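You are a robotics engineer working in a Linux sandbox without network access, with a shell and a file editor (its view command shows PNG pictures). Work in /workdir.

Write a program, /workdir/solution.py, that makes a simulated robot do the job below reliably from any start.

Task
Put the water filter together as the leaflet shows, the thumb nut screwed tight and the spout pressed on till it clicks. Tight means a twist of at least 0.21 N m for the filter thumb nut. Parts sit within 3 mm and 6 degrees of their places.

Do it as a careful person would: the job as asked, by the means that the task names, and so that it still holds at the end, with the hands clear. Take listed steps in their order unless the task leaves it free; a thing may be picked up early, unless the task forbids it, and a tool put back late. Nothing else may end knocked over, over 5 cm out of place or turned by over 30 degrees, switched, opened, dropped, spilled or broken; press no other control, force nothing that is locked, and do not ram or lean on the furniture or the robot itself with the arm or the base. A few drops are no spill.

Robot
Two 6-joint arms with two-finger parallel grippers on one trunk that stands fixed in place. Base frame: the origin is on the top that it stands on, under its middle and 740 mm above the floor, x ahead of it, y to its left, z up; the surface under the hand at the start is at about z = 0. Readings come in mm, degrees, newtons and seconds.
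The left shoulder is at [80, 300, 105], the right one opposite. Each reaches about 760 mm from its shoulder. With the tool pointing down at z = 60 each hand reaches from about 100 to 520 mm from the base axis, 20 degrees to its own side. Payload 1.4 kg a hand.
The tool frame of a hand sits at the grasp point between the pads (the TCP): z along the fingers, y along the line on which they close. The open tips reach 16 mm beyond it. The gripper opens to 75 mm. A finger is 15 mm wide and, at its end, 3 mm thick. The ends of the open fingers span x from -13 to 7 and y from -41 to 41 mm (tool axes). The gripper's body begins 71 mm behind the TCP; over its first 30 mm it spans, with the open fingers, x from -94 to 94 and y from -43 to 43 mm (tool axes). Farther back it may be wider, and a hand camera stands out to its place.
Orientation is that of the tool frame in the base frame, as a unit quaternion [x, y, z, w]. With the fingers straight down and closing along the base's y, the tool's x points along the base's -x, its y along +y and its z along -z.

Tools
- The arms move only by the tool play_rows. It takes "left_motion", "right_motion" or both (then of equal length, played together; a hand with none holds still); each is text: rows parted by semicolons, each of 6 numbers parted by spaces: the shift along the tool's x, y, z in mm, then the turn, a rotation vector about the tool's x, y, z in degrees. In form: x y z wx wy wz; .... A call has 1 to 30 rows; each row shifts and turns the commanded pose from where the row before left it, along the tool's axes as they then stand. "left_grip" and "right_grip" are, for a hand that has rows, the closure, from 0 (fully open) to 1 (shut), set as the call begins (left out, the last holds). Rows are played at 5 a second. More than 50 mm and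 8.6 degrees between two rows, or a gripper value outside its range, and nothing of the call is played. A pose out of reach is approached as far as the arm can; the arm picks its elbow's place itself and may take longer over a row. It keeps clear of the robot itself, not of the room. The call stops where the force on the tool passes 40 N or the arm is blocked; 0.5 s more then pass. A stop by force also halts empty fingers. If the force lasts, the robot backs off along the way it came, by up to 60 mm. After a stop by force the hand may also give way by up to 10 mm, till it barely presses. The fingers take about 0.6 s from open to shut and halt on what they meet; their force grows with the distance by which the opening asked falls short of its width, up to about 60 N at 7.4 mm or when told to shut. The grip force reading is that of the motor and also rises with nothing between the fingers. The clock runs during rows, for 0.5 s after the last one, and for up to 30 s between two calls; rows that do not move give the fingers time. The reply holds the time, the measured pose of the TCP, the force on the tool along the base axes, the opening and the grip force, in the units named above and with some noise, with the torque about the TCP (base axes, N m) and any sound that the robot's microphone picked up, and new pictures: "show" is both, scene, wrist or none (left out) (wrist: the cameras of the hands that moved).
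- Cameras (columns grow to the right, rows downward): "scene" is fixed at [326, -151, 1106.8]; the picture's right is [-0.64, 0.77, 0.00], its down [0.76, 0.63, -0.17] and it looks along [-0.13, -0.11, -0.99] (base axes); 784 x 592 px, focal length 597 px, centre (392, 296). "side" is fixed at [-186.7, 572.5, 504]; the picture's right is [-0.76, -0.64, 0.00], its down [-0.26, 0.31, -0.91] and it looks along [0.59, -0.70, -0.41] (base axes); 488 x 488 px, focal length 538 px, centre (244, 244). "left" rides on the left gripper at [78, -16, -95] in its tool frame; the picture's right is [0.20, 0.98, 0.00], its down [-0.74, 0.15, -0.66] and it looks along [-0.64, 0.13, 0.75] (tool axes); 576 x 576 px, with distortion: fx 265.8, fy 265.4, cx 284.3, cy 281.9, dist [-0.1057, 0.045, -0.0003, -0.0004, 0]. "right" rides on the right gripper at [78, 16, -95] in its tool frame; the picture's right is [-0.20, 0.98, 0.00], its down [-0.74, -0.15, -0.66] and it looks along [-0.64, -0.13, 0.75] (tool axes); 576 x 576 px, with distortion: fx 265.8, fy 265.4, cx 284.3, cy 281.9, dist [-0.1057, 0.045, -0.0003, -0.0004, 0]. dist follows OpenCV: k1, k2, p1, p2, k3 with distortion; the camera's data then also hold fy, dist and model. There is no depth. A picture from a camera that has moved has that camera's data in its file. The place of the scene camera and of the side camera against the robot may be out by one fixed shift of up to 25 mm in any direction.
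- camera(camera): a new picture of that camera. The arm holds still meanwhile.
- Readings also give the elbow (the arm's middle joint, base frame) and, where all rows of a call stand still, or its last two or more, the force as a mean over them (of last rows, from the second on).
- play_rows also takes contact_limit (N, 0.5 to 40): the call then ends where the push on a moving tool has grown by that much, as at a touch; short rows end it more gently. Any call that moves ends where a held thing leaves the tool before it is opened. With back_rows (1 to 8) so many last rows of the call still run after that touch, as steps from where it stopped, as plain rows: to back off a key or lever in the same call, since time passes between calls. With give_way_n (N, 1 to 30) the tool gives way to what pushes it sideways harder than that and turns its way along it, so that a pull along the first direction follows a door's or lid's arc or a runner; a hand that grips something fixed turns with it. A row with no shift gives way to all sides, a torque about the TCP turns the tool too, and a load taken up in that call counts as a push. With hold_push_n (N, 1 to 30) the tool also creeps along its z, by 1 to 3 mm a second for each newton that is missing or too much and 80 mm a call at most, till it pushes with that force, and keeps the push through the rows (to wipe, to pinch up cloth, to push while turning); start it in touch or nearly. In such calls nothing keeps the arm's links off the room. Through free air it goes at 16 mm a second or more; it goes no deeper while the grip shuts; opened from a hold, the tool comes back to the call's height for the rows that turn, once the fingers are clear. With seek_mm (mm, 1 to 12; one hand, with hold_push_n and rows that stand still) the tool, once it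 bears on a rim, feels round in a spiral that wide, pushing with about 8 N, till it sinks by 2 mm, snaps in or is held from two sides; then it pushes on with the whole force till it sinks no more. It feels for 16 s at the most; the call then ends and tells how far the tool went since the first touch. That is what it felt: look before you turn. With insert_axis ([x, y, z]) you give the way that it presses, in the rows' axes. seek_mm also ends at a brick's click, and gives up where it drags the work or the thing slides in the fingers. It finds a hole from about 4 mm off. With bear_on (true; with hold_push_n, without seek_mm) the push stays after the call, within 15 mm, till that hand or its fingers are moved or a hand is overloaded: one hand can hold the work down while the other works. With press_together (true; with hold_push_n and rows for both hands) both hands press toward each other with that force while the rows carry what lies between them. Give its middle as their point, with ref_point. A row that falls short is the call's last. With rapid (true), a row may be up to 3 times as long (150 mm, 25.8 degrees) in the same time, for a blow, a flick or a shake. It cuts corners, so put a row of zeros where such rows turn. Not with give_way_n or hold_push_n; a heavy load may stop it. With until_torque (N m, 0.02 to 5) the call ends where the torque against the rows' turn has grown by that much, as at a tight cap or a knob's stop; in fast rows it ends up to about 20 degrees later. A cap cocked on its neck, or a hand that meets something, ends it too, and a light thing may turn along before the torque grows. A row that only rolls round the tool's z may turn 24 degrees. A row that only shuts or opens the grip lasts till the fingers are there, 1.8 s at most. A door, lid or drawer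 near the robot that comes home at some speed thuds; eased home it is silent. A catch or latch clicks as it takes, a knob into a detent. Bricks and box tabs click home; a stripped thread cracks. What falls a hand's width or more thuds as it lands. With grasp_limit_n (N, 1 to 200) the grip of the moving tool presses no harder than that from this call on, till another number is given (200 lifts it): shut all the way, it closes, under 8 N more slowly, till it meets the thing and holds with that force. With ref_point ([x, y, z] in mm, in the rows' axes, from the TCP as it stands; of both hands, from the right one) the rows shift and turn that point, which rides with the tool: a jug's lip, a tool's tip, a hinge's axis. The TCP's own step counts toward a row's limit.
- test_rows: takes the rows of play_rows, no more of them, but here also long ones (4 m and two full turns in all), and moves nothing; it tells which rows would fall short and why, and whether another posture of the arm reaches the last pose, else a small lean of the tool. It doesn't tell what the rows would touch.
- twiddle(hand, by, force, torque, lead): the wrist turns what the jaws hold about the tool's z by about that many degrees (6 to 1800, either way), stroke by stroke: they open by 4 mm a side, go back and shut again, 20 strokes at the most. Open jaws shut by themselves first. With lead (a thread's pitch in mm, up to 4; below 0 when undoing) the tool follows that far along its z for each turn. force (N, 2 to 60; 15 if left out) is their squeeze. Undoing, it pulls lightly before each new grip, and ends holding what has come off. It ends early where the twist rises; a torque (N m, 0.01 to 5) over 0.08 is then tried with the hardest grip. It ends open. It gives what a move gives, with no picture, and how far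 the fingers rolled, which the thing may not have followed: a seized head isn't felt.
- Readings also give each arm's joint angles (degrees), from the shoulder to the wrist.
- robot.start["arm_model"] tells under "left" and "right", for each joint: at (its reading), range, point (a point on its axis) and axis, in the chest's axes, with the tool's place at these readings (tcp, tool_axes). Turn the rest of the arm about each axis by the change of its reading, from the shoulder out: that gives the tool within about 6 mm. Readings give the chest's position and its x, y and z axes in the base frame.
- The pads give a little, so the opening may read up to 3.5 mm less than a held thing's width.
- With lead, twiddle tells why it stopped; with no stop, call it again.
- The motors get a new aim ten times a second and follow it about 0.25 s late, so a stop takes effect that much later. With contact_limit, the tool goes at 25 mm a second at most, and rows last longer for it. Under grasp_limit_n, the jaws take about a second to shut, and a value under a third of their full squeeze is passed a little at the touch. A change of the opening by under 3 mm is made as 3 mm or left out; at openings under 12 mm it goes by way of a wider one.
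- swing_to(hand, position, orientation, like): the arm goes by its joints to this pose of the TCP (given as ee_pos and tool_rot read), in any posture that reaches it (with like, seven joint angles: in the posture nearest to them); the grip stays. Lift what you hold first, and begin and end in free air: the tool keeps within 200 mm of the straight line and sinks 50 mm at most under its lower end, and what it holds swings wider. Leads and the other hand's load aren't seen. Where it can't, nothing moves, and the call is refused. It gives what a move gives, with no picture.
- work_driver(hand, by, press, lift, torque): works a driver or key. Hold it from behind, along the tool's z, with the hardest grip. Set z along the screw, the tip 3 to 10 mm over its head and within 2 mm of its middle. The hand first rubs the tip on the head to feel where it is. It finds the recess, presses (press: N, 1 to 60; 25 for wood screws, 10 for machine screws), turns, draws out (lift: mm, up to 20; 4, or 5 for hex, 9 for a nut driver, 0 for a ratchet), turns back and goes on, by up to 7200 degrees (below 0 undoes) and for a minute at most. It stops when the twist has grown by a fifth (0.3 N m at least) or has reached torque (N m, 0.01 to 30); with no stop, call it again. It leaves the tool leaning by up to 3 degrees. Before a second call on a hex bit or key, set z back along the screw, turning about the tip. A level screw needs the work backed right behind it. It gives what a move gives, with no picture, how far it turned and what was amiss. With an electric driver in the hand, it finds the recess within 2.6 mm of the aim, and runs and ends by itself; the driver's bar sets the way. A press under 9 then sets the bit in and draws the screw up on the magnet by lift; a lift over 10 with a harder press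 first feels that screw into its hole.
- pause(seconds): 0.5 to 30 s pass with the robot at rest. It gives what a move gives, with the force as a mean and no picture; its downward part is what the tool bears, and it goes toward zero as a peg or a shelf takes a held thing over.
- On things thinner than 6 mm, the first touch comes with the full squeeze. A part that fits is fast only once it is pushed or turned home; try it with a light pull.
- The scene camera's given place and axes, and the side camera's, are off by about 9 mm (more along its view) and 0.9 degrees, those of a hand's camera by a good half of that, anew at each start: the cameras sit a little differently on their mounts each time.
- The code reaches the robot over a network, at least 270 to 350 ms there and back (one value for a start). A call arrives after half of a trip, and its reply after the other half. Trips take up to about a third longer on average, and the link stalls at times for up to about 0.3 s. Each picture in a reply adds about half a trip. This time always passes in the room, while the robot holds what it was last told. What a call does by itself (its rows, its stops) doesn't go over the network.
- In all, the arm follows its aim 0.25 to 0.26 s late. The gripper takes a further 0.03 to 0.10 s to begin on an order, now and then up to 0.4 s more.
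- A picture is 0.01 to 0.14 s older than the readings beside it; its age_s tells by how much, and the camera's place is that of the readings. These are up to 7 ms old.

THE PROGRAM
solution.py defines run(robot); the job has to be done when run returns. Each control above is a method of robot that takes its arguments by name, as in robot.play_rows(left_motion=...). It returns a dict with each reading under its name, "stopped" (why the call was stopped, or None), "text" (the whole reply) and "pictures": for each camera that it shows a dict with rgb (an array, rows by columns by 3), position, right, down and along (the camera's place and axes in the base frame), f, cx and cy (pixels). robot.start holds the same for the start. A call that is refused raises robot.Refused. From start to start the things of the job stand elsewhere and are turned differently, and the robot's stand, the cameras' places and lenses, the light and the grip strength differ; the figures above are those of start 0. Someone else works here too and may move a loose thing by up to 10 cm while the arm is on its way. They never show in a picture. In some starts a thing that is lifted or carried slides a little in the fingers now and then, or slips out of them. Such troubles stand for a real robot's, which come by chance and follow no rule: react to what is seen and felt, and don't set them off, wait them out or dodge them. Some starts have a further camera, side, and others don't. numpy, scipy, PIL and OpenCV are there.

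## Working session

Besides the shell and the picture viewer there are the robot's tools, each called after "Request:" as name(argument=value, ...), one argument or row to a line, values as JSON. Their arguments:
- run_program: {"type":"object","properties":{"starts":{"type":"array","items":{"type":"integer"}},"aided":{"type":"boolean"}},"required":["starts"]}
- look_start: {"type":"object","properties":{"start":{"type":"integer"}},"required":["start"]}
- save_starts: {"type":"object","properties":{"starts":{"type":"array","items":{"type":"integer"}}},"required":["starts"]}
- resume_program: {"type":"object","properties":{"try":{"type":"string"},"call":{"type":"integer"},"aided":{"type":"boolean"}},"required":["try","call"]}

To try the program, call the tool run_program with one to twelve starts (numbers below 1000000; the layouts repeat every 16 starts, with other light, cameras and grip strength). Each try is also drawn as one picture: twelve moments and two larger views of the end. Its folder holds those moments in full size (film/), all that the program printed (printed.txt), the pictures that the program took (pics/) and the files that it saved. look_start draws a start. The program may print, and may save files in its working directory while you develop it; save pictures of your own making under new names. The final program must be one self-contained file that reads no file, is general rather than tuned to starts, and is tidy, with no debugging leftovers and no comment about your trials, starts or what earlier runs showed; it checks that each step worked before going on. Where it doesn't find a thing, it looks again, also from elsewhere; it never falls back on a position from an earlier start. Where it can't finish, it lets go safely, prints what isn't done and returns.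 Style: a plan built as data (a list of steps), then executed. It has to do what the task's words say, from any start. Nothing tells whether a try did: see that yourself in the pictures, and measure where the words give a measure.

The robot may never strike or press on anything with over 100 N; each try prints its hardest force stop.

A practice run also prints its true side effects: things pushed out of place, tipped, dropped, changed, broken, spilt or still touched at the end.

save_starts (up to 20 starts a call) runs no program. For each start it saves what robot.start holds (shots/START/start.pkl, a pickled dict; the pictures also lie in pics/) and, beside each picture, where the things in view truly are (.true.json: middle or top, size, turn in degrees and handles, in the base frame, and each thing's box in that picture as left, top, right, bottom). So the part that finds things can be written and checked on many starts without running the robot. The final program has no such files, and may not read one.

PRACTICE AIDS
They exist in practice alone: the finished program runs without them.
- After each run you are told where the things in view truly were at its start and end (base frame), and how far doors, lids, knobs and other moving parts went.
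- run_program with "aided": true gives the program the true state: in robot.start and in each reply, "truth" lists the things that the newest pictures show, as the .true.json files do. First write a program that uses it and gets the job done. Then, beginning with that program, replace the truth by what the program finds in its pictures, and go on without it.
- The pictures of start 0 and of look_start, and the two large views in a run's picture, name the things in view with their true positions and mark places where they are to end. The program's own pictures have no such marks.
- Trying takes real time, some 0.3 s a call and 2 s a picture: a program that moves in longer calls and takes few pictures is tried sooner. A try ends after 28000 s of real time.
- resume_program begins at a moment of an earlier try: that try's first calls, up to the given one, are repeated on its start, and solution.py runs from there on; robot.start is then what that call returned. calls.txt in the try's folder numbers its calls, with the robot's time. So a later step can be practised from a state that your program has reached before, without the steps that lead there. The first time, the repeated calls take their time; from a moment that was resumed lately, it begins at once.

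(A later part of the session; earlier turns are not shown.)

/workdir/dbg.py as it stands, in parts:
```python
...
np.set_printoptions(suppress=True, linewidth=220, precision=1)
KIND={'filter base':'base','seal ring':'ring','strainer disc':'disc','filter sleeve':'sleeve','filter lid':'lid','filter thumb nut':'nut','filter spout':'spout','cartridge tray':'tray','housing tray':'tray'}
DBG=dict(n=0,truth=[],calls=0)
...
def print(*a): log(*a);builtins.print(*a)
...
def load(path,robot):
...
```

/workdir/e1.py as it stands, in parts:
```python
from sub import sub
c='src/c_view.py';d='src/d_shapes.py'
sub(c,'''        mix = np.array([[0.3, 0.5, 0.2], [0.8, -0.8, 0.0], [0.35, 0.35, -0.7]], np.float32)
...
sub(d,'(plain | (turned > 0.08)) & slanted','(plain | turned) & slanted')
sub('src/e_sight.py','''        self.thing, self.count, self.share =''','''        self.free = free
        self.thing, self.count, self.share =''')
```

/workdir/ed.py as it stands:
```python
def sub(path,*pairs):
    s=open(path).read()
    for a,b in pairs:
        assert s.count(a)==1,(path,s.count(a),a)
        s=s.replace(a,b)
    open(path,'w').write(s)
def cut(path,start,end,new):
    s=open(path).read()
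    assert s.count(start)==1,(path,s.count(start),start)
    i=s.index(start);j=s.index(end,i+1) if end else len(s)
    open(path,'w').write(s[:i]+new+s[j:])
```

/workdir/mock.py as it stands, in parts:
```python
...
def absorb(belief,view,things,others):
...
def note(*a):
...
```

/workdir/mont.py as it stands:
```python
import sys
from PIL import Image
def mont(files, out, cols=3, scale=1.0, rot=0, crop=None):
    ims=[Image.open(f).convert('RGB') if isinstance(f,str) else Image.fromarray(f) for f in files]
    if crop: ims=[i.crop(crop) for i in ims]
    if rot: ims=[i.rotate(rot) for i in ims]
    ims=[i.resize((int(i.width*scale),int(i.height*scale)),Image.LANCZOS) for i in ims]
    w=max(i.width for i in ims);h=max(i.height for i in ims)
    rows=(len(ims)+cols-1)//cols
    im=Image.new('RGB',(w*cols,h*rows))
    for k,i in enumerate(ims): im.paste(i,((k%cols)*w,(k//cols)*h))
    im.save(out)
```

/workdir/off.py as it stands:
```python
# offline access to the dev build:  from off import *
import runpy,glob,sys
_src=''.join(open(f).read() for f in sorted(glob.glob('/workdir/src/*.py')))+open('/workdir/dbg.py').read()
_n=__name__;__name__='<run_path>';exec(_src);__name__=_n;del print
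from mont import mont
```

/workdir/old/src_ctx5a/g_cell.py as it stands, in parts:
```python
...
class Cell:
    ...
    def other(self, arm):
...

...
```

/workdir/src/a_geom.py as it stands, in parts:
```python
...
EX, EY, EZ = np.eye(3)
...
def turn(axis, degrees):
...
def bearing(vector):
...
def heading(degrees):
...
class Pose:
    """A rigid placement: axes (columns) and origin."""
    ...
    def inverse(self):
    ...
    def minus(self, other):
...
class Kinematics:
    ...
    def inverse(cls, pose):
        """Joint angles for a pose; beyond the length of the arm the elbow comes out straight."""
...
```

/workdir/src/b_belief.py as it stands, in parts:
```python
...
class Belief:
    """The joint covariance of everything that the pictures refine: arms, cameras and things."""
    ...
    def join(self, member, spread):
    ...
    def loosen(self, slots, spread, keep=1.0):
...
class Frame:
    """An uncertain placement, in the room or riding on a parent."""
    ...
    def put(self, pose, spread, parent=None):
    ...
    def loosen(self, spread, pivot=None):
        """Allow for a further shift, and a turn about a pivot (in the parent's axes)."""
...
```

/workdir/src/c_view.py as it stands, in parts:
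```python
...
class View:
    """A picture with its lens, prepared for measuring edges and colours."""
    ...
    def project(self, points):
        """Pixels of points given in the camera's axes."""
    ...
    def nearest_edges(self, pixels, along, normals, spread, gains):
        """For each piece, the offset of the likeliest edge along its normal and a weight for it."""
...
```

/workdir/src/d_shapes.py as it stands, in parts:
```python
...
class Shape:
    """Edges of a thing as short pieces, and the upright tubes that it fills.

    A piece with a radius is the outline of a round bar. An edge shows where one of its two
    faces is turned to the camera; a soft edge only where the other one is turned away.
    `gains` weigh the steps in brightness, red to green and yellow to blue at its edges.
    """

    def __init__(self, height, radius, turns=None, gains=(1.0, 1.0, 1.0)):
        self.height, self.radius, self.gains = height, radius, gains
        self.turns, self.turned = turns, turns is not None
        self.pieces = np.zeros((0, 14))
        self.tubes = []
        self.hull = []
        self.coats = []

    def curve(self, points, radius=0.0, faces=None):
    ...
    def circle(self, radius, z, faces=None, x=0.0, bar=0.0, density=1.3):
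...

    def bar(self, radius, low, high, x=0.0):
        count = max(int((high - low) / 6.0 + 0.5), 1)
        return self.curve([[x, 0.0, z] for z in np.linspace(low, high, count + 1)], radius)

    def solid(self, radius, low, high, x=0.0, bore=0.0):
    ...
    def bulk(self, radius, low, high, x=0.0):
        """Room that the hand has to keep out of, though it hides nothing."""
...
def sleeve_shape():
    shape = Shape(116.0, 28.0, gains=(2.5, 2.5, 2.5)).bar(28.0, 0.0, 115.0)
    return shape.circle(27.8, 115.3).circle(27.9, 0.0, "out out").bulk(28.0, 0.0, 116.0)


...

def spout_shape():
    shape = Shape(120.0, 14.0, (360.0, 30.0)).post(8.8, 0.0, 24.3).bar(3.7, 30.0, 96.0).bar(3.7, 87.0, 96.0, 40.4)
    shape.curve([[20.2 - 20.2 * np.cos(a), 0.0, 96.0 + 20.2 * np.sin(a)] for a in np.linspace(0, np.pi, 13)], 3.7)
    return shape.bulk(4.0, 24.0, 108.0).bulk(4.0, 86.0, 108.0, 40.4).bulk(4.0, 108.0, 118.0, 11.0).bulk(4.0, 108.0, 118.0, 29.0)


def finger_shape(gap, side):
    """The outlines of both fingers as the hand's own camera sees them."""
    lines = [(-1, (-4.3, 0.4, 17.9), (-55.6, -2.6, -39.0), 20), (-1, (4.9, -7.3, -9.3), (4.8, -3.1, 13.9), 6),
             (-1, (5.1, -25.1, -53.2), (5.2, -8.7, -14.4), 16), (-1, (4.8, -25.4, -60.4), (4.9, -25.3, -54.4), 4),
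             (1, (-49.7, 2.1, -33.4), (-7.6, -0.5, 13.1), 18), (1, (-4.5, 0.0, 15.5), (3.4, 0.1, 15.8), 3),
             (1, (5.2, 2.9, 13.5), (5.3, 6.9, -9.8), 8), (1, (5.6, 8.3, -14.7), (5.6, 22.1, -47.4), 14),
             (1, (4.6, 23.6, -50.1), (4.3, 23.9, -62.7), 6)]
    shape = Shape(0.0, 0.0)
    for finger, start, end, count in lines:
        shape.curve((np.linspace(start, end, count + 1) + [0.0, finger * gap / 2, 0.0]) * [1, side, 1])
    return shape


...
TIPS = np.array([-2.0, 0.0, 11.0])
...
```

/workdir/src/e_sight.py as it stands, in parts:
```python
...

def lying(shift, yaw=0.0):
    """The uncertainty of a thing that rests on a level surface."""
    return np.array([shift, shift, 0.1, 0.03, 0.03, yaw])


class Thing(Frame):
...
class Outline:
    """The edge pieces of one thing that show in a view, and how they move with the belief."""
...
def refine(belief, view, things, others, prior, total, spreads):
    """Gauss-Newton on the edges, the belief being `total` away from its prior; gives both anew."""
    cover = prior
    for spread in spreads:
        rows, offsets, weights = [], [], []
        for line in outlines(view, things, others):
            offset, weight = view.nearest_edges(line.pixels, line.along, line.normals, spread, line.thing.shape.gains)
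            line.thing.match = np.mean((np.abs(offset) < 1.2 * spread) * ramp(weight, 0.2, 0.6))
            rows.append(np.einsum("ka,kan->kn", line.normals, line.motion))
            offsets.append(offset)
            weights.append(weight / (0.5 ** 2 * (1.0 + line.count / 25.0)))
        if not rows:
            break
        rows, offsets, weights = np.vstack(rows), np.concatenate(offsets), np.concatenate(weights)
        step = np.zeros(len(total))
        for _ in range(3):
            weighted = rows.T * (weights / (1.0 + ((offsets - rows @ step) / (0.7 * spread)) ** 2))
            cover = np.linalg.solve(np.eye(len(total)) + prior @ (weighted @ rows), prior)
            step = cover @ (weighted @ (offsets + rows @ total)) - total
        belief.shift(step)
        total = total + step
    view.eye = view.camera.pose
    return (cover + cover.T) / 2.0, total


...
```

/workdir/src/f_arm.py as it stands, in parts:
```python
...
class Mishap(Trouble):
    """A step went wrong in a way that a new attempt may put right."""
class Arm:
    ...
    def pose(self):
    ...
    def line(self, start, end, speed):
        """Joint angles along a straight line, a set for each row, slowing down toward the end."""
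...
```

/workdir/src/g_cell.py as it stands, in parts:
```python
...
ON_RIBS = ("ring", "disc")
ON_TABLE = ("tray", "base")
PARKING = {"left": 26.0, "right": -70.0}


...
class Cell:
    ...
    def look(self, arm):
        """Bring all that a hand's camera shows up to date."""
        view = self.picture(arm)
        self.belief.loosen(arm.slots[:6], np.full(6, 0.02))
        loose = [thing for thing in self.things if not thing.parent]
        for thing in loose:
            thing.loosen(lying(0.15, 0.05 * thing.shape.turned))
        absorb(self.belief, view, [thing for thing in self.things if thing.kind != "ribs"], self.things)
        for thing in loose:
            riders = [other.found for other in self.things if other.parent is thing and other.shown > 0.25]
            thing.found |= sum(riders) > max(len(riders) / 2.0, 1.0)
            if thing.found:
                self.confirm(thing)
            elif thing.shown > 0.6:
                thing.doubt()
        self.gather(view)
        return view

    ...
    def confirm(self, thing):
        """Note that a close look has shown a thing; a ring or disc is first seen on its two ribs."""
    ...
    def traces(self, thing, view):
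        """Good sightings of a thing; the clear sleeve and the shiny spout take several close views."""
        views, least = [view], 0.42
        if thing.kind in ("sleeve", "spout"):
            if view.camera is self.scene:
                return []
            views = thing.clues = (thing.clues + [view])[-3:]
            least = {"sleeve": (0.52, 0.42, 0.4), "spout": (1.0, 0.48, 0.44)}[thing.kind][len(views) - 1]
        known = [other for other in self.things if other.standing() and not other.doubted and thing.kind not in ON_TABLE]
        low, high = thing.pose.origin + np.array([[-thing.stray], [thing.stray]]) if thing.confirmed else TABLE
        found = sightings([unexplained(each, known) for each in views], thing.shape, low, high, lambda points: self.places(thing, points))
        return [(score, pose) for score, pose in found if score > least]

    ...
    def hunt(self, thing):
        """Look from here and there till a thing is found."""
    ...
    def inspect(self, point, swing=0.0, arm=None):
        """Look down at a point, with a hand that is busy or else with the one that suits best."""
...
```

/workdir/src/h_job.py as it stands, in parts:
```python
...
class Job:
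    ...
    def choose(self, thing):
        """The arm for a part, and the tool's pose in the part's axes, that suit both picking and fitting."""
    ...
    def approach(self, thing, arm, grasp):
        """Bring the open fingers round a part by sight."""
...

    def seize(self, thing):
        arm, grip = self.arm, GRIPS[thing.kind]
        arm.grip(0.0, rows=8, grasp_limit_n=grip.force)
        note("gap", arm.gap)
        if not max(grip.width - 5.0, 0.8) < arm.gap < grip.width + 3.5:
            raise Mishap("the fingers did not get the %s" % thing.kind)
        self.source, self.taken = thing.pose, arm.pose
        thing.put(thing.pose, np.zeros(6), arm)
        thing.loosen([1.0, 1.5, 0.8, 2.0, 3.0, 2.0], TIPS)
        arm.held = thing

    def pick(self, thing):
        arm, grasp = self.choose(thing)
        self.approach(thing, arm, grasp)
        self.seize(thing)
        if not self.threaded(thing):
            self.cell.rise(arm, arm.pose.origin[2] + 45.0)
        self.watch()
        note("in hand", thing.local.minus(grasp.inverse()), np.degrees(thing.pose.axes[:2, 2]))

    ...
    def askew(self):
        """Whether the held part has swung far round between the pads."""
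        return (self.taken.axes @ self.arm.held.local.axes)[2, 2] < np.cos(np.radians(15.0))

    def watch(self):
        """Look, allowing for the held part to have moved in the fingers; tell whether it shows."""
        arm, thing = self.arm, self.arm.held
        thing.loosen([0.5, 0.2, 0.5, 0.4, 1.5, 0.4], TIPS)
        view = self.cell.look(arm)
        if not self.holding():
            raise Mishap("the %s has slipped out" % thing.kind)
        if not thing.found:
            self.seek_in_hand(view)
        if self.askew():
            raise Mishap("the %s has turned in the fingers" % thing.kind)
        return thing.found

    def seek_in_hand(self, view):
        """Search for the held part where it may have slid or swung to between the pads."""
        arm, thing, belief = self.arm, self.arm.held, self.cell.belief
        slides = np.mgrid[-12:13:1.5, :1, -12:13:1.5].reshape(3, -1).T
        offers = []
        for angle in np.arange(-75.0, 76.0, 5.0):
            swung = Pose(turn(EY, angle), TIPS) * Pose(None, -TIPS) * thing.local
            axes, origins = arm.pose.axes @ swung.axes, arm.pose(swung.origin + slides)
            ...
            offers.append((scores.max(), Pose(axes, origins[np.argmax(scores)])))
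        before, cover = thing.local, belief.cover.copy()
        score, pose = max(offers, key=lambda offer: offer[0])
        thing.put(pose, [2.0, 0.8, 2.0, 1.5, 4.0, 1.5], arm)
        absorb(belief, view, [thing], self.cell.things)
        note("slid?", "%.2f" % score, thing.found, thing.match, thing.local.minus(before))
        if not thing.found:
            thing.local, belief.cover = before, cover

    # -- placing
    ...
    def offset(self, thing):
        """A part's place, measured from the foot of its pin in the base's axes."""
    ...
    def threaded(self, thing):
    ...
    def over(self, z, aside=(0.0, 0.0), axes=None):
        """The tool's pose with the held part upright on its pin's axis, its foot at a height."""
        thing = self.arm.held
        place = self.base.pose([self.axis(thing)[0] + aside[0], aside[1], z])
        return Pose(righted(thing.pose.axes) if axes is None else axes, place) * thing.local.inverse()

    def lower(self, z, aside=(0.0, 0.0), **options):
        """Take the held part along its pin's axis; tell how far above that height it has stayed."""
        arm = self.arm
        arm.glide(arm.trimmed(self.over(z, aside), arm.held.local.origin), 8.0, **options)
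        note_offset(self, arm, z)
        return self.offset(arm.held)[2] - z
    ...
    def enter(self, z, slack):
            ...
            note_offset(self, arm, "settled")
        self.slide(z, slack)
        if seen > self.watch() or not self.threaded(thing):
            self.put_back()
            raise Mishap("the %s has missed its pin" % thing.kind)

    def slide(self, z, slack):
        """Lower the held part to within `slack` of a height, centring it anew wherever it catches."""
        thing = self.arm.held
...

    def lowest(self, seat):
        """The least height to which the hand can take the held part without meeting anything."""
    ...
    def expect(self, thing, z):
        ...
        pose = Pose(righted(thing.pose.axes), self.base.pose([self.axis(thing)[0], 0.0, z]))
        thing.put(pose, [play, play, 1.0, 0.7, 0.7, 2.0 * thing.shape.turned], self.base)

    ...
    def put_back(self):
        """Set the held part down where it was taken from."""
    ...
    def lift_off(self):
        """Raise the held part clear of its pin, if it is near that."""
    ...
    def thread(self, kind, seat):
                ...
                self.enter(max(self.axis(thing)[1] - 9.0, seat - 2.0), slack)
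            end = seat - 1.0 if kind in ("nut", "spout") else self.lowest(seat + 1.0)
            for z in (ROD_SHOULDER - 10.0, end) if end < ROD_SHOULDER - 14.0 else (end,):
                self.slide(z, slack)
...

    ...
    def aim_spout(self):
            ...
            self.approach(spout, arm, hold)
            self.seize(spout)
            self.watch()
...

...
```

View /workdir/v/a.png

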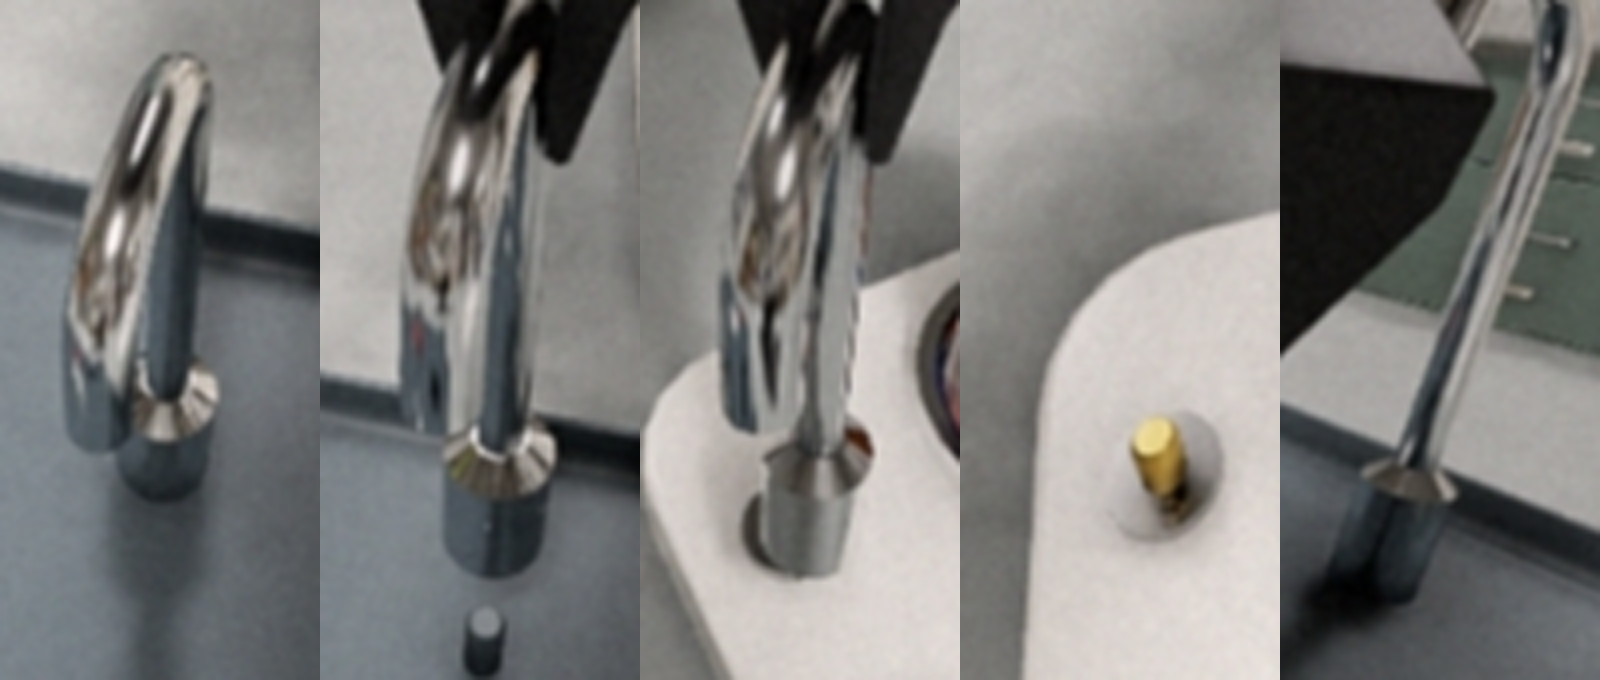

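```bash
cd /workdir && cat > t12.py <<'EOF'
from off import *
for run in sorted(glob.glob('runs/02[2-6]*')):
    out=[];first=None
    for f in sorted(glob.glob(run+'/v*.pkl')):
        truth=pickle.load(open(f,'rb'))[5];t=[t for t in truth if t['name']=='filter spout']
        if not t: continue
        t=t[0];first=first or t
        d=turn(EZ,-first['yaw'])@np.subtract(t['centre'],first['centre']);k=(t.get('tilt'),round(d[0]),round(d[1]))
        if not out or out[-1][1]!=k: out.append((f[-7:-4],k))
    print(run[5:],' '.join('%s:%s'%o for o in out[:5]))
print([[t.get('tilt') for t in json.load(open(f)) if 'spout' in t['name']] for f in sorted(glob.glob('shots/*/pics/*scene.true.json'))] if (json:=__import__('json')) else 0)
EOF
python3 t12.py 2>&1 | cut -c1-200
```

```text
022_start1 001:(0, 0, 0)
022_start11 001:(0, 0, 0)
022_start15 002:(0, 0, 0)
022_start2 001:(0, 0, 0)
022_start3 002:(0, 0, 0)
022_start4 002:(0, 0, 0)
022_start6 001:(0, 0, 0)
022_start7 002:(0, 0, 0)
023_start0 000:(0, 0, 0)
023_start3 000:(0, 0, 0) 006:(0, -1, 0)
024_start3 000:(0, 0, 0) 015:(0, -1, 1) 058:(3, 1, -2)
024_start4 000:(0, 0, 0) 060:(4, 4, 0)
024_start5 000:(0, 0, 0)
024_start7 000:(0, 0, 0) 070:(3, 3, -1)
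025_start0 000:(0, 0, 0)
025_start4 000:(0, 0, 0) 013:(3, 3, 0)
025_start5 000:(0, 0, 0)
025_start7 000:(0, 0, 0)
026_start0 000:(0, 0, 0) 068:(5, 5, 0)
026_start4 000:(0, 0, 0) 013:(3, 3, 0) 062:(4, 5, 2)
026_start7 000:(0, 0, 0) 059:(3, 2, -1) 101:(7, 92, 151) 102:(93, 40, -67)
Traceback (most recent call last):
  File "/workdir/t12.py", line 11, in <module>
    print([[t.get('tilt') for t in json.load(open(f)) if 'spout' in t['name']] for f in sorted(glob.glob('shots/*/pics/*scene.true.json'))] if (json:=__import__('json')) else 0)
                                                                    ~^^^^^^^^
TypeError: string indices must be integers, not 'str'
```

```bash
cd /workdir && python3 - <<'EOF'
from ed import *
cut('src/d_shapes.py','def spout_shape','def finger_shape','''def spout_shape():
    shape = Shape(120.0, 14.0, (360.0, 30.0)).bar(8.8, 0.0, 24.0).solid(8.8, 0.0, 24.0)
    shape.circle(8.7, 0.2, "out down", density=3.2).circle(8.8, 24.2, "up out", density=2.3)
    shape.bar(3.7, 30.0, 96.0, step=11.0).solid(3.7, 24.0, 102.0)
    shape.bar(3.7, 87.0, 96.0, 40.4).circle(3.7, 86.5, "out down", 40.4).solid(3.7, 86.5, 102.0, 40.4)
    arch = np.array([[20.2 - 20.2 * np.cos(a), 0.0, 96.0 + 20.2 * np.sin(a)] for a in np.linspace(0, np.pi, 11)])
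    for x, _, z in arch[2:-2]:
        shape.solid(3.2, z - 2.5, z + 2.5, x)
    return shape.curve(arch, 3.7).bulk(4.0, 108.0, 119.0, 11.0).bulk(4.0, 108.0, 119.0, 29.0)


''')
sub('src/d_shapes.py',('''    def bar(self, radius, low, high, x=0.0):
        count = max(int((high - low) / 6.0 + 0.5), 1)''','''    def bar(self, radius, low, high, x=0.0, step=6.0):
        count = max(int((high - low) / step + 0.5), 1)'''))
EOF
cat > t13.py <<'EOF'
from off import *
rng=np.random.default_rng(0);ims=[]
def fit(run,n,prior,sd,pivot,show=False):
    pic,ax,o,op,things,truth=pickle.load(open('runs/%s/v%03d.pkl'%(run,n),'rb'))
    b=Belief();cam=Frame(b,Pose(ax,o),np.zeros(6));v=View(pic,cam);v.open=op.astype(np.float32)
    p=[Pose(a,p) for k,a,p,_ in things if k=='spout'][0] if prior is None else prior
    h=Thing(b,'spout',p,np.zeros(6));h.loosen(sd,p([0,0,pivot]));h.doubted=True;h.parent=Frame(b,Pose(),np.zeros(6))
    absorb(b,v,[h],[h])
    if show:
        im=cv2.resize(pic['rgb'],None,fx=4,fy=4,interpolation=cv2.INTER_CUBIC);l=Outline(v,h,[h]);o_,w=v.nearest_edges(l.pixels,l.along,l.normals,1,h.shape.gains)
        for q,g in zip(l.pixels,(w>.3)&(np.abs(o_)<1)): cv2.circle(im,(int((q[0]+.375)*32),int((q[1]+.375)*32)),14,(0,255,0) if g else (255,0,255),-1,cv2.LINE_AA,3)
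        c=v.project(v.eye.inverse()(h.pose([10,0,55.])))*4
        ims.append(cv2.getRectSubPix(im,(300,680),(float(c[0]),float(c[1])))[::-1,::-1,::-1])
    return h,Pose(ax,o)
def say(tag,h): print(tag,int(h.found),'%.2f'%h.match,'foot',h.pose.origin,'grip',h.pose([0,0,94.]),'lean',np.degrees(h.pose.axes[2,:2]*-1),'yaw %.1f'%bearing(h.pose.axes[:,0]))
if __name__=='__main__':
    R='026_start7'
    for n in (98,99):
        h,eye=fit(R,n,None,[1,1,.3,2,2,3],0,True);say(n,h)
    stand=h.pose;
    def eye_of(n): _,ax,o,*_=pickle.load(open('runs/%s/v%03d.pkl'%(R,n),'rb'));return Pose(ax,o)
    guess=Pose(stand.axes,stand.origin+[0,0,43.])
    h,e100=fit(R,100,guess,[1.5,1.5,1.5,2,2,2],94,True);say(100,h);rel=e100.inverse()*h.pose
    h,e101=fit(R,101,eye_of(101)*rel,[.7,.7,.7,1.5,1.5,1],94,True);say(101,h);print((e101.inverse()*h.pose).minus(rel))
    for n,good in ((100,e100*rel),(101,h.pose)):
        for s in (1.5,3,5):
            E=[]
            for k in range(12):
                d=Pose(turn(good.axes[:,1],rng.normal()*s),good([0,0,94.])+rng.normal(size=3)*.8);p=Pose(d.axes@good.axes,d.origin-d.axes@good.axes@[0,0,94.])
                g,_=fit(R,n,p,[.8,.8,.8,s,s,1],94);E.append('%.1f%s'%(np.linalg.norm(g.pose.origin-good.origin),'' if g.found else '?'))
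            print(n,s,*E)
    cv2.imwrite('v/a.png',np.hstack(ims))
EOF
python3 t13.py
```

```text
98 1 0.89 foot [381.7 305.8   6.5] grip [378.6 307.  100.4] lean [ 2.  -0.4] yaw 171.2
99 1 0.82 foot [381.7 306.1   6.6] grip [378.5 307.2 100.5] lean [ 2.  -0.4] yaw 171.3
100 1 0.89 foot [382.3 306.2  49.4] grip [377.7 307.1 143.3] lean [ 2.8 -0.2] yaw 171.9
101 1 0.77 foot [261.1 159.9  60.8] grip [270.5 155.  154.2] lean [-5.8 -2.9] yaw 125.6
[ 0.3  0.1 -0.2  0.1  0.1  0.1]
100 1.5 0.2 0.8 0.5 0.2 0.8 0.1 0.6 0.2 0.1 1.3 0.6 1.4
100 3 1.6 0.4 0.7 0.2 0.9 1.3 0.7 1.6 0.5 0.9 1.1 0.9
100 5 0.7 1.1 6.3? 1.4 0.5 12.3? 25.7 0.5 0.5 27.7 12.9? 3.1?
101 1.5 0.3 0.6 0.9 1.8 0.2 1.0 0.1 0.0 0.3 0.3 1.5 1.1
101 3 1.6 1.1 0.7 0.7 2.1 1.0 2.8 0.8 0.1 0.9 0.9 1.0
101 5 0.5 0.7 0.3 0.6 2.1 0.4 0.4 1.0 0.2 1.6 0.3 3.1
```

View /workdir/v/a.png

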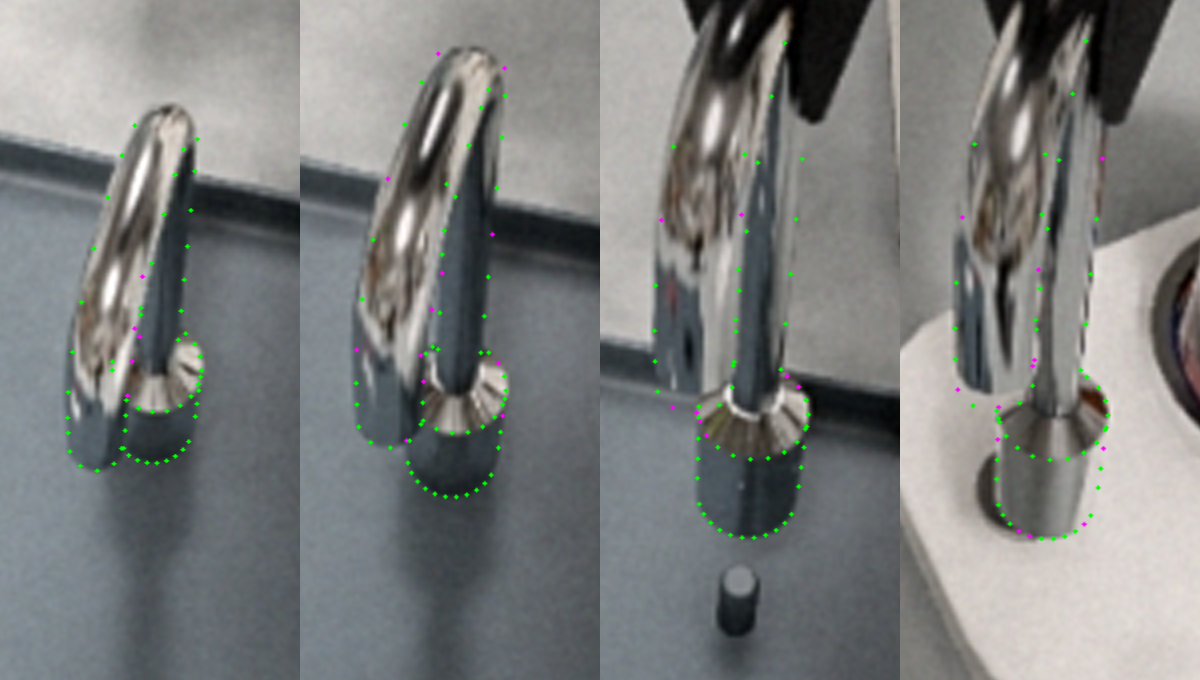

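```bash
cd /workdir && python3 - <<'EOF'
from ed import *
J='src/h_job.py'
sub('src/d_shapes.py',('shape.bar(3.7, 87.0, 96.0, 40.4).circle(3.7, 86.5, "out down", 40.4).solid(3.7, 86.5, 102.0, 40.4)','shape.bar(3.7, 88.0, 96.0, 40.4).circle(3.7, 87.5, "out down", 40.4).solid(3.7, 87.5, 102.0, 40.4)'),
 ('''    `gains` weigh the steps in brightness, red to green and yellow to blue at its edges.
''','''    `gains` weigh the steps in brightness, red to green and yellow to blue at its edges,
    and `fuzz` is the error of their place in pixels.
'''),
 ('''gains=(1.0, 1.0, 1.0)):
        self.height, self.radius, self.gains = height, radius, gains''','''gains=(1.0, 1.0, 1.0), fuzz=0.5):
        self.height, self.radius, self.gains, self.fuzz = height, radius, gains, fuzz'''),
 ('gains=(2.5, 2.5, 2.5))','gains=(2.5, 2.5, 2.5), fuzz=1.3)'))
sub('src/e_sight.py',('weight / (0.5 ** 2 * (1.0','weight / (line.thing.shape.fuzz ** 2 * (1.0'),
 ('''def lying(shift, yaw=0.0):
    """The uncertainty of a thing that rests on a level surface."""
    return np.array([shift, shift, 0.1, 0.03, 0.03, yaw])''','''def lying(shift, yaw=0.0, tilt=0.03):
    """The uncertainty of a thing that rests on a level surface."""
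    return np.array([shift, shift, 0.1, tilt, tilt, yaw])'''))
sub('src/g_cell.py',('ON_TABLE = ("tray", "base")\n','ON_TABLE = ("tray", "base")\nFAINT = ("sleeve", "spout")\n'),
 ('if thing.kind in ("sleeve", "spout"):','if thing.kind in FAINT:'),
 ('''            thing.loosen(lying(0.15, 0.05 * thing.shape.turned))
''','''            thing.loosen(lying(0.15, 0.05 * thing.shape.turned, 0.6 if thing.kind == "spout" else 0.03))
'''),
 ('''            riders = [other.found for other in self.things if other.parent is thing and other.shown > 0.25]
            thing.found |= sum(riders) > max(len(riders) / 2.0, 1.0)
            if thing.found:
                self.confirm(thing)
            elif thing.shown > 0.6:
''','''            riders = [other for other in self.things if other.parent is thing and other.shown > 0.25]
            thing.found |= 2 * sum(other.found for other in riders) > len(riders)
            if thing.found:
                self.confirm(thing)
            elif thing.shown > 0.6 or sum(other.shown for other in riders) > 1.2:
'''))
sub(J,('''        self.source, self.taken = thing.pose, arm.pose
        thing.put(thing.pose, np.zeros(6), arm)
        thing.loosen([1.0, 1.5, 0.8, 2.0, 3.0, 2.0], TIPS)
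''','''        self.source, self.taken = thing.pose, arm.pose
        aside = arm.pose.inverse()(thing.pose(grasp(TIPS)))[1]
        thing.put(Pose(None, -aside * arm.pose.axes[:, 1]) * thing.pose, np.zeros(6), arm)
        thing.loosen([0.7, 0.4, 0.6, 1.0, 1.0, 1.0] if thing.kind in FAINT else [1.0, 0.6, 0.8, 2.0, 3.0, 2.0], TIPS)
'''),('def seize(self, thing):','def seize(self, thing, grasp):'),
 ('''        self.approach(thing, arm, grasp)
        self.seize(thing)''','''        self.approach(thing, arm, grasp)
        self.seize(thing, grasp)'''),('self.seize(spout)','self.seize(spout, hold)'),
 ('''        arm, grasp = self.choose(thing)
''','''        if thing.kind == "spout" and not thing.parent:
            for swing in (55.0, -55.0):
                self.cell.inspect(thing.pose(50.0 * EZ), swing)
            self.cell.hunt(thing)
        arm, grasp = self.choose(thing)
'''),
 ('''        return (self.taken.axes @ self.arm.held.local.axes)[2, 2] < np.cos(np.radians(15.0))''','''        thing = self.arm.held
        return (self.taken.axes @ thing.local.axes)[2, 2] < np.cos(np.radians(45.0 if thing.kind == "spout" else 15.0))'''),
 ('''        thing.loosen([0.5, 0.2, 0.5, 0.4, 1.5, 0.4], TIPS)
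''','''        thing.loosen(np.array([0.5, 0.2, 0.5, 0.4, 1.5, 0.4]) * (0.4 if thing.kind in FAINT else 1.0), TIPS)
'''),
 ('''        if not thing.found:
            self.seek_in_hand(view)''','''        if not thing.found or thing.match < 0.7:
            self.seek_in_hand(view)'''),
 ('''        before, cover = thing.local, belief.cover.copy()
        score, pose = max(offers, key=lambda offer: offer[0])
        thing.put(pose, [2.0, 0.8, 2.0, 1.5, 4.0, 1.5], arm)
        absorb(belief, view, [thing], self.cell.things)
        note("slid?", "%.2f" % score, thing.found, thing.match, thing.local.minus(before))
        if not thing.found:
            thing.local, belief.cover = before, cover
''','''        before, cover, found, match = thing.local, belief.cover.copy(), thing.found, thing.match
        thing.put(max(offers, key=lambda offer: offer[0])[1], [1.5, 0.6, 1.5, 1.2, 3.0, 1.2], arm)
        absorb(belief, view, [thing], self.cell.things)
        note("slid?", thing.found, "%.2f -> %.2f" % (match, thing.match), thing.local.minus(before))
        if thing.match < (max(0.72, match + 0.25) if thing.kind in FAINT else max(0.62, match + 0.1)):
            thing.local, belief.cover, thing.found = before, cover, found
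'''),
 ('''        self.slide(z, slack)
        if seen > self.watch() or not self.threaded(thing):
            self.put_back()
            raise Mishap("the %s has missed its pin" % thing.kind)
''','''        down = self.slide(z, slack)
        if seen > self.watch() and thing.kind not in FAINT:
            self.put_back()
            raise Mishap("the %s no longer shows in the fingers" % thing.kind)
        if not down or not self.threaded(thing):
            self.lift_off()
            raise Mishap("the %s has missed its pin" % thing.kind)
'''),
 ('''        thing = self.arm.held
        for aside in [(0.0, 0.0)] * 2 + [1.6 * heading(a) for a in range(0, 360, 90)]:
            if z > self.offset(thing)[2] or self.lower(z, aside, free=slack + 1.0) < slack:
                return
            self.lower(self.offset(thing)[2] + 6.0)
            self.watch()
        raise Mishap("the %s catches on its way down" % thing.kind)
''','''        thing = self.arm.held
        for k, aside in enumerate([(0.0, 0.0)] * 2 + [1.6 * heading(a) for a in range(0, 360, 90)]):
            if k:
                self.lower(self.offset(thing)[2] + 6.0)
                self.watch()
            if z > self.offset(thing)[2] or self.lower(z, aside, free=slack + 1.0) < slack:
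                return True
        return False
'''),
 ('''centring it anew wherever it catches."""''','''centring it anew where it catches; tell whether it got there."""'''),
 ('''        thing.put(pose, [play, play, 1.0, 0.7, 0.7, 2.0 * thing.shape.turned], self.base)''','''        tilt = 2.0 if thing.kind == "spout" else 0.7
        thing.put(pose, [play, play, 1.0, tilt, tilt, 2.0 * thing.shape.turned], self.base)'''),
 ('''            end = seat - 1.0 if kind in ("nut", "spout") else self.lowest(seat + 1.0)
''','''            end = seat + 3.0 if kind in ("nut", "spout") else self.lowest(seat + 1.0)
'''))
EOF
grep -n "gather\|thing.put(pose, lying(60" src/g_cell.py; OMP_NUM_THREADS=1 python3 mock.py 026_start7/p0 1 0.05 0 1 2 2>&1 | tail -12; tail -5 xf.py >/dev/null; grep -h "saved p\(7\|12\)" runs/026_*/log.txt
```

```text
88:        self.gather(view)
99:        self.gather(view)
142:    def gather(self, view):
155:        thing.put(pose, lying(60.0, 20.0 * thing.shape.turned))
run the thumb nut down: the nut has left the fingers
run the thumb nut down: the nut has left the fingers
1 DONE 367 6s
fit the seal ring: the left arm was stopped (held thing left)
fit the seal ring: the left arm was stopped (held thing left)
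fit the carbon cartridge: the carbon cartridge has turned in the fingers
fit the mineral cartridge: the right arm was stopped (held thing left)
run the thumb nut down: the left arm was stopped (force)
run the thumb nut down: the nut has left the fingers
run the thumb nut down: the left arm was stopped (force)
press the spout on: the fingers did not get the spout
2 DONE 390 7s
saved p7 at call 168
saved p7 at call 174
saved p7 at call 172
saved p12 at call 323
```

```bash
cd /workdir && ls && wc -l src/*.py && cat xf.py mk.sh dbg.py
```

```text
D.pkl
D3_0.5.pkl
D3_1.0.pkl
D3_1.5.pkl
D3_1.6.pkl
D3_2.2.pkl
b3.py
bund.py
bund2.py
cams.pkl
crop.py
dbg.py
dev.py
dims.py
disc_cases.pkl
e1.py
ed.py
errm.py
exp1.py
exp2.py
exp3.py
f1.py
fing.pkl
fing.py
fing2.pkl
fing2.py
fingm.py
j2.py
j3.py
j4.py
j5.py
j6.py
j7.py
jt.py
k1.py
k2.py
kin.py
mk.sh
mock.py
mont.py
off.py
old
pics
poses.pkl
r1.py
replay.py
runs
shots
solution.py
src
start0
sub.py
t1.py
t10.py
t11.py
t12.py
t13.py
t14.py
t2.py
t3.py
t4.py
t5.py
t6.py
t7.py
t8.py
t9.py
v
x1.py
x10.py
x2.py
x3.py
x4.py
x5.py
x6.py
x7.py
x8.py
x9.py
xf.py
zoom.py
  144 src/a_geom.py
   63 src/b_belief.py
  104 src/c_view.py
  186 src/d_shapes.py
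  219 src/e_sight.py
  224 src/f_arm.py
  280 src/g_cell.py
  529 src/h_job.py
   48 src/i_plan.py
 1797 total


LOAD,FROM,UPTO=None,0,16
def run(robot):
    robot=Spy(robot)
    job=load(LOAD,robot) if LOAD else Job(Cell(robot))
    t0=time.process_time()
    for k in range(FROM,UPTO):
        log('== step',k,PLAN[k][0],'call',DBG['calls'],'t %.0f'%(DBG.get('last') or {}).get('time',0),'cpu %.0f'%(time.process_time()-t0))
        try:
            carry_out(job,*PLAN[k])
        except (Trouble,robot.Refused) as e:
            print('STOPPED',k,repr(e)); save(job,'fail')
            with suppress(Trouble,robot.Refused): job.leave_off()
            return
        if k==0: report(job.cell)
        save(job,'p%d'%k)
    print('DONE t %.0f'%DBG['last']['time'])
#!/bin/bash
cd /workdir && cat src/*.py dbg.py $1 > solution.py && python3 -c "import ast;ast.parse(open('solution.py').read())"
# ---- development harness
import pickle, os, time
np.set_printoptions(suppress=True, linewidth=220, precision=1)
KIND={'filter base':'base','seal ring':'ring','strainer disc':'disc','filter sleeve':'sleeve','filter lid':'lid','filter thumb nut':'nut','filter spout':'spout','cartridge tray':'tray','housing tray':'tray'}
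DBG=dict(n=0,truth=[],calls=0)
import builtins
def log(*a):
    with open('log.txt','a') as f: builtins.print(*a,file=f)
def print(*a): log(*a);builtins.print(*a)
def truth_pose(t):
    R=turn(EZ,t['yaw']);o=at_height(t['centre'],t['foot_top_z'][0])
    if t['name']=='filter base': o=o-R@[19.8,0,0]
    if t['name']=='filter spout': o=o-R@[17.7,0,0]
    return Pose(R,o)
def truth_of(thing):
    c=[t for t in DBG['truth'] if KIND.get(t['name'],t['name'])==thing.kind and 'foot_top_z' in t]
    return min(c,key=lambda t:np.linalg.norm(truth_pose(t).origin-thing.pose.origin)) if c else None
class Spy:
    def __init__(self,robot): DBG['truth']=robot.start.get('truth') or []; self.r=robot; self.start=robot.start; self.Refused=robot.Refused
    def __getattr__(self,k):
        if k.startswith('__') or k=='r': raise AttributeError(k)
        f=getattr(self.r,k)
        def g(**kw):
            rep=f(**kw);DBG['calls']+=1
            if rep.get('truth'):
                new=rep['truth'];names=[t['name'] for t in new]
                DBG['truth']=new+[t for t in DBG['truth'] if t['name'] not in names or ('disc' in t['name'] and names.count(t['name'])<3 and min(np.linalg.norm(np.subtract(t['centre'],u['centre'])) for u in new if 'disc' in u['name'])>3 )]
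            odd=[str(v)[:150] for kk,v in rep.items() if k!='test_rows' and v and ('reach' in kk or 'sound' in kk or 'heard' in kk or kk=='stopped')]
            if odd: print('  !',DBG['calls'],k,odd)
            DBG['last']=rep
            return rep
        return g
    def __getstate__(self): return {'x':1}
    def __setstate__(self,s): pass
def snap(cell,view,tag):
    im=(255*(view.rgb/255)**0.75).astype(np.uint8);im=cv2.resize(im,None,fx=2,fy=2,interpolation=cv2.INTER_CUBIC)
    for l in outlines(view,cell.things,cell.things):
        o,w=view.nearest_edges(l.pixels,l.along,l.normals,1,l.thing.shape.gains)
        for p,g in zip(l.pixels,(w>.3)&(np.abs(o)<1)): cv2.circle(im,(int((p[0]+.25)*16),int((p[1]+.25)*16)),8,(0,255,0) if g else (255,0,255),-1,cv2.LINE_AA,3)
    if view.camera is not cell.scene: im=im[::-1,::-1]
    cv2.imwrite('o%03d_%s.jpg'%(DBG['n'],tag),im[...,::-1],[1,88]);DBG['n']+=1
_look=Cell.look
def look(self,arm,*a,**k):
    b=arm.pose;v=_look(self,arm,*a,**k)
    log('   look',DBG['n'],'c%d'%DBG['calls'],arm.name[0],'jump',arm.pose.minus(b),' '.join('%s%.0f'%(t.kind[:2] if t.found else t.kind[:2].upper(),t.match*10) for t in self.things if t.shown>.25))
    pickle.dump((dict(rgb=v.rgb,f=v.focal[0],fy=v.focal[1],cx=v.centre[0]+.5,cy=v.centre[1]+.5,dist=v.radial),v.eye.axes,v.eye.origin,v.open>.5,[(t.kind,t.pose.axes,t.pose.origin,t.found) for t in self.things],DBG['truth']),open('v%03d.pkl'%DBG['n'],'wb'))
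    snap(self,v,arm.name[0]);return v
Cell.look=look
def report(cell,rel=None):
    out=[]
    for t in cell.things:
        tt=truth_of(t)
        if tt: out.append('%s%s'%(t.kind[:3],t.pose.origin-truth_pose(tt).origin))
    log('   est-true',' '.join(out))
def _module():
    import sys,types
    m=types.ModuleType('sol');m.__dict__.update({k:v for k,v in globals().items() if not k.startswith('__')});sys.modules['sol']=m
    for k,v in list(globals().items()):
        if isinstance(v,type) and v.__module__=='<run_path>': v.__module__='sol'
def save(obj,name):
    _module()
    pickle.dump((obj,dict(DBG,last=None)),open(name+'.pkl','wb'));log('saved',name,'at call',DBG['calls'])
def load(path,robot):
    _module()
    obj,d=pickle.load(open('/workdir/runs/'+path+'.pkl','rb'));DBG.update(d)
    cell=getattr(obj,'cell',obj)
    for t in cell.things: t.shape=SHAPES[t.kind]
    for o in [cell]+cell.arms: o.robot=robot
    return obj
def note(*a): log('  ',*a)
def note_offset(job,arm,tag=''):
    t=arm.held;b=job.base;cell=job.cell
    J=t.jacobian()[:3]-levered(b.jacobian(),t.pose.origin-b.pose.origin)[:3]
    R=turn(EZ,arm.q[0]).T
    log('   to',tag,'c%d'%DBG['calls'],np.round(R@(t.pose.origin-b.pose.origin),1),'sd',np.sqrt(np.diag(R@J@cell.belief.cover@J.T@R.T)),'tilt',R[:2,:2]@np.degrees(t.pose.axes[:2,2]),'F',R@arm.force)
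_send=Arm.send
def send(self,commands,*a,**k):
    ok=_send(self,commands,*a,**k)
    with open('joints.pkl','ab') as f: pickle.dump((self.name,DBG['calls'],ok,np.array(commands[-1]),self.q.copy(),self.force,self.torque),f)
    return ok
Arm.send=send
```

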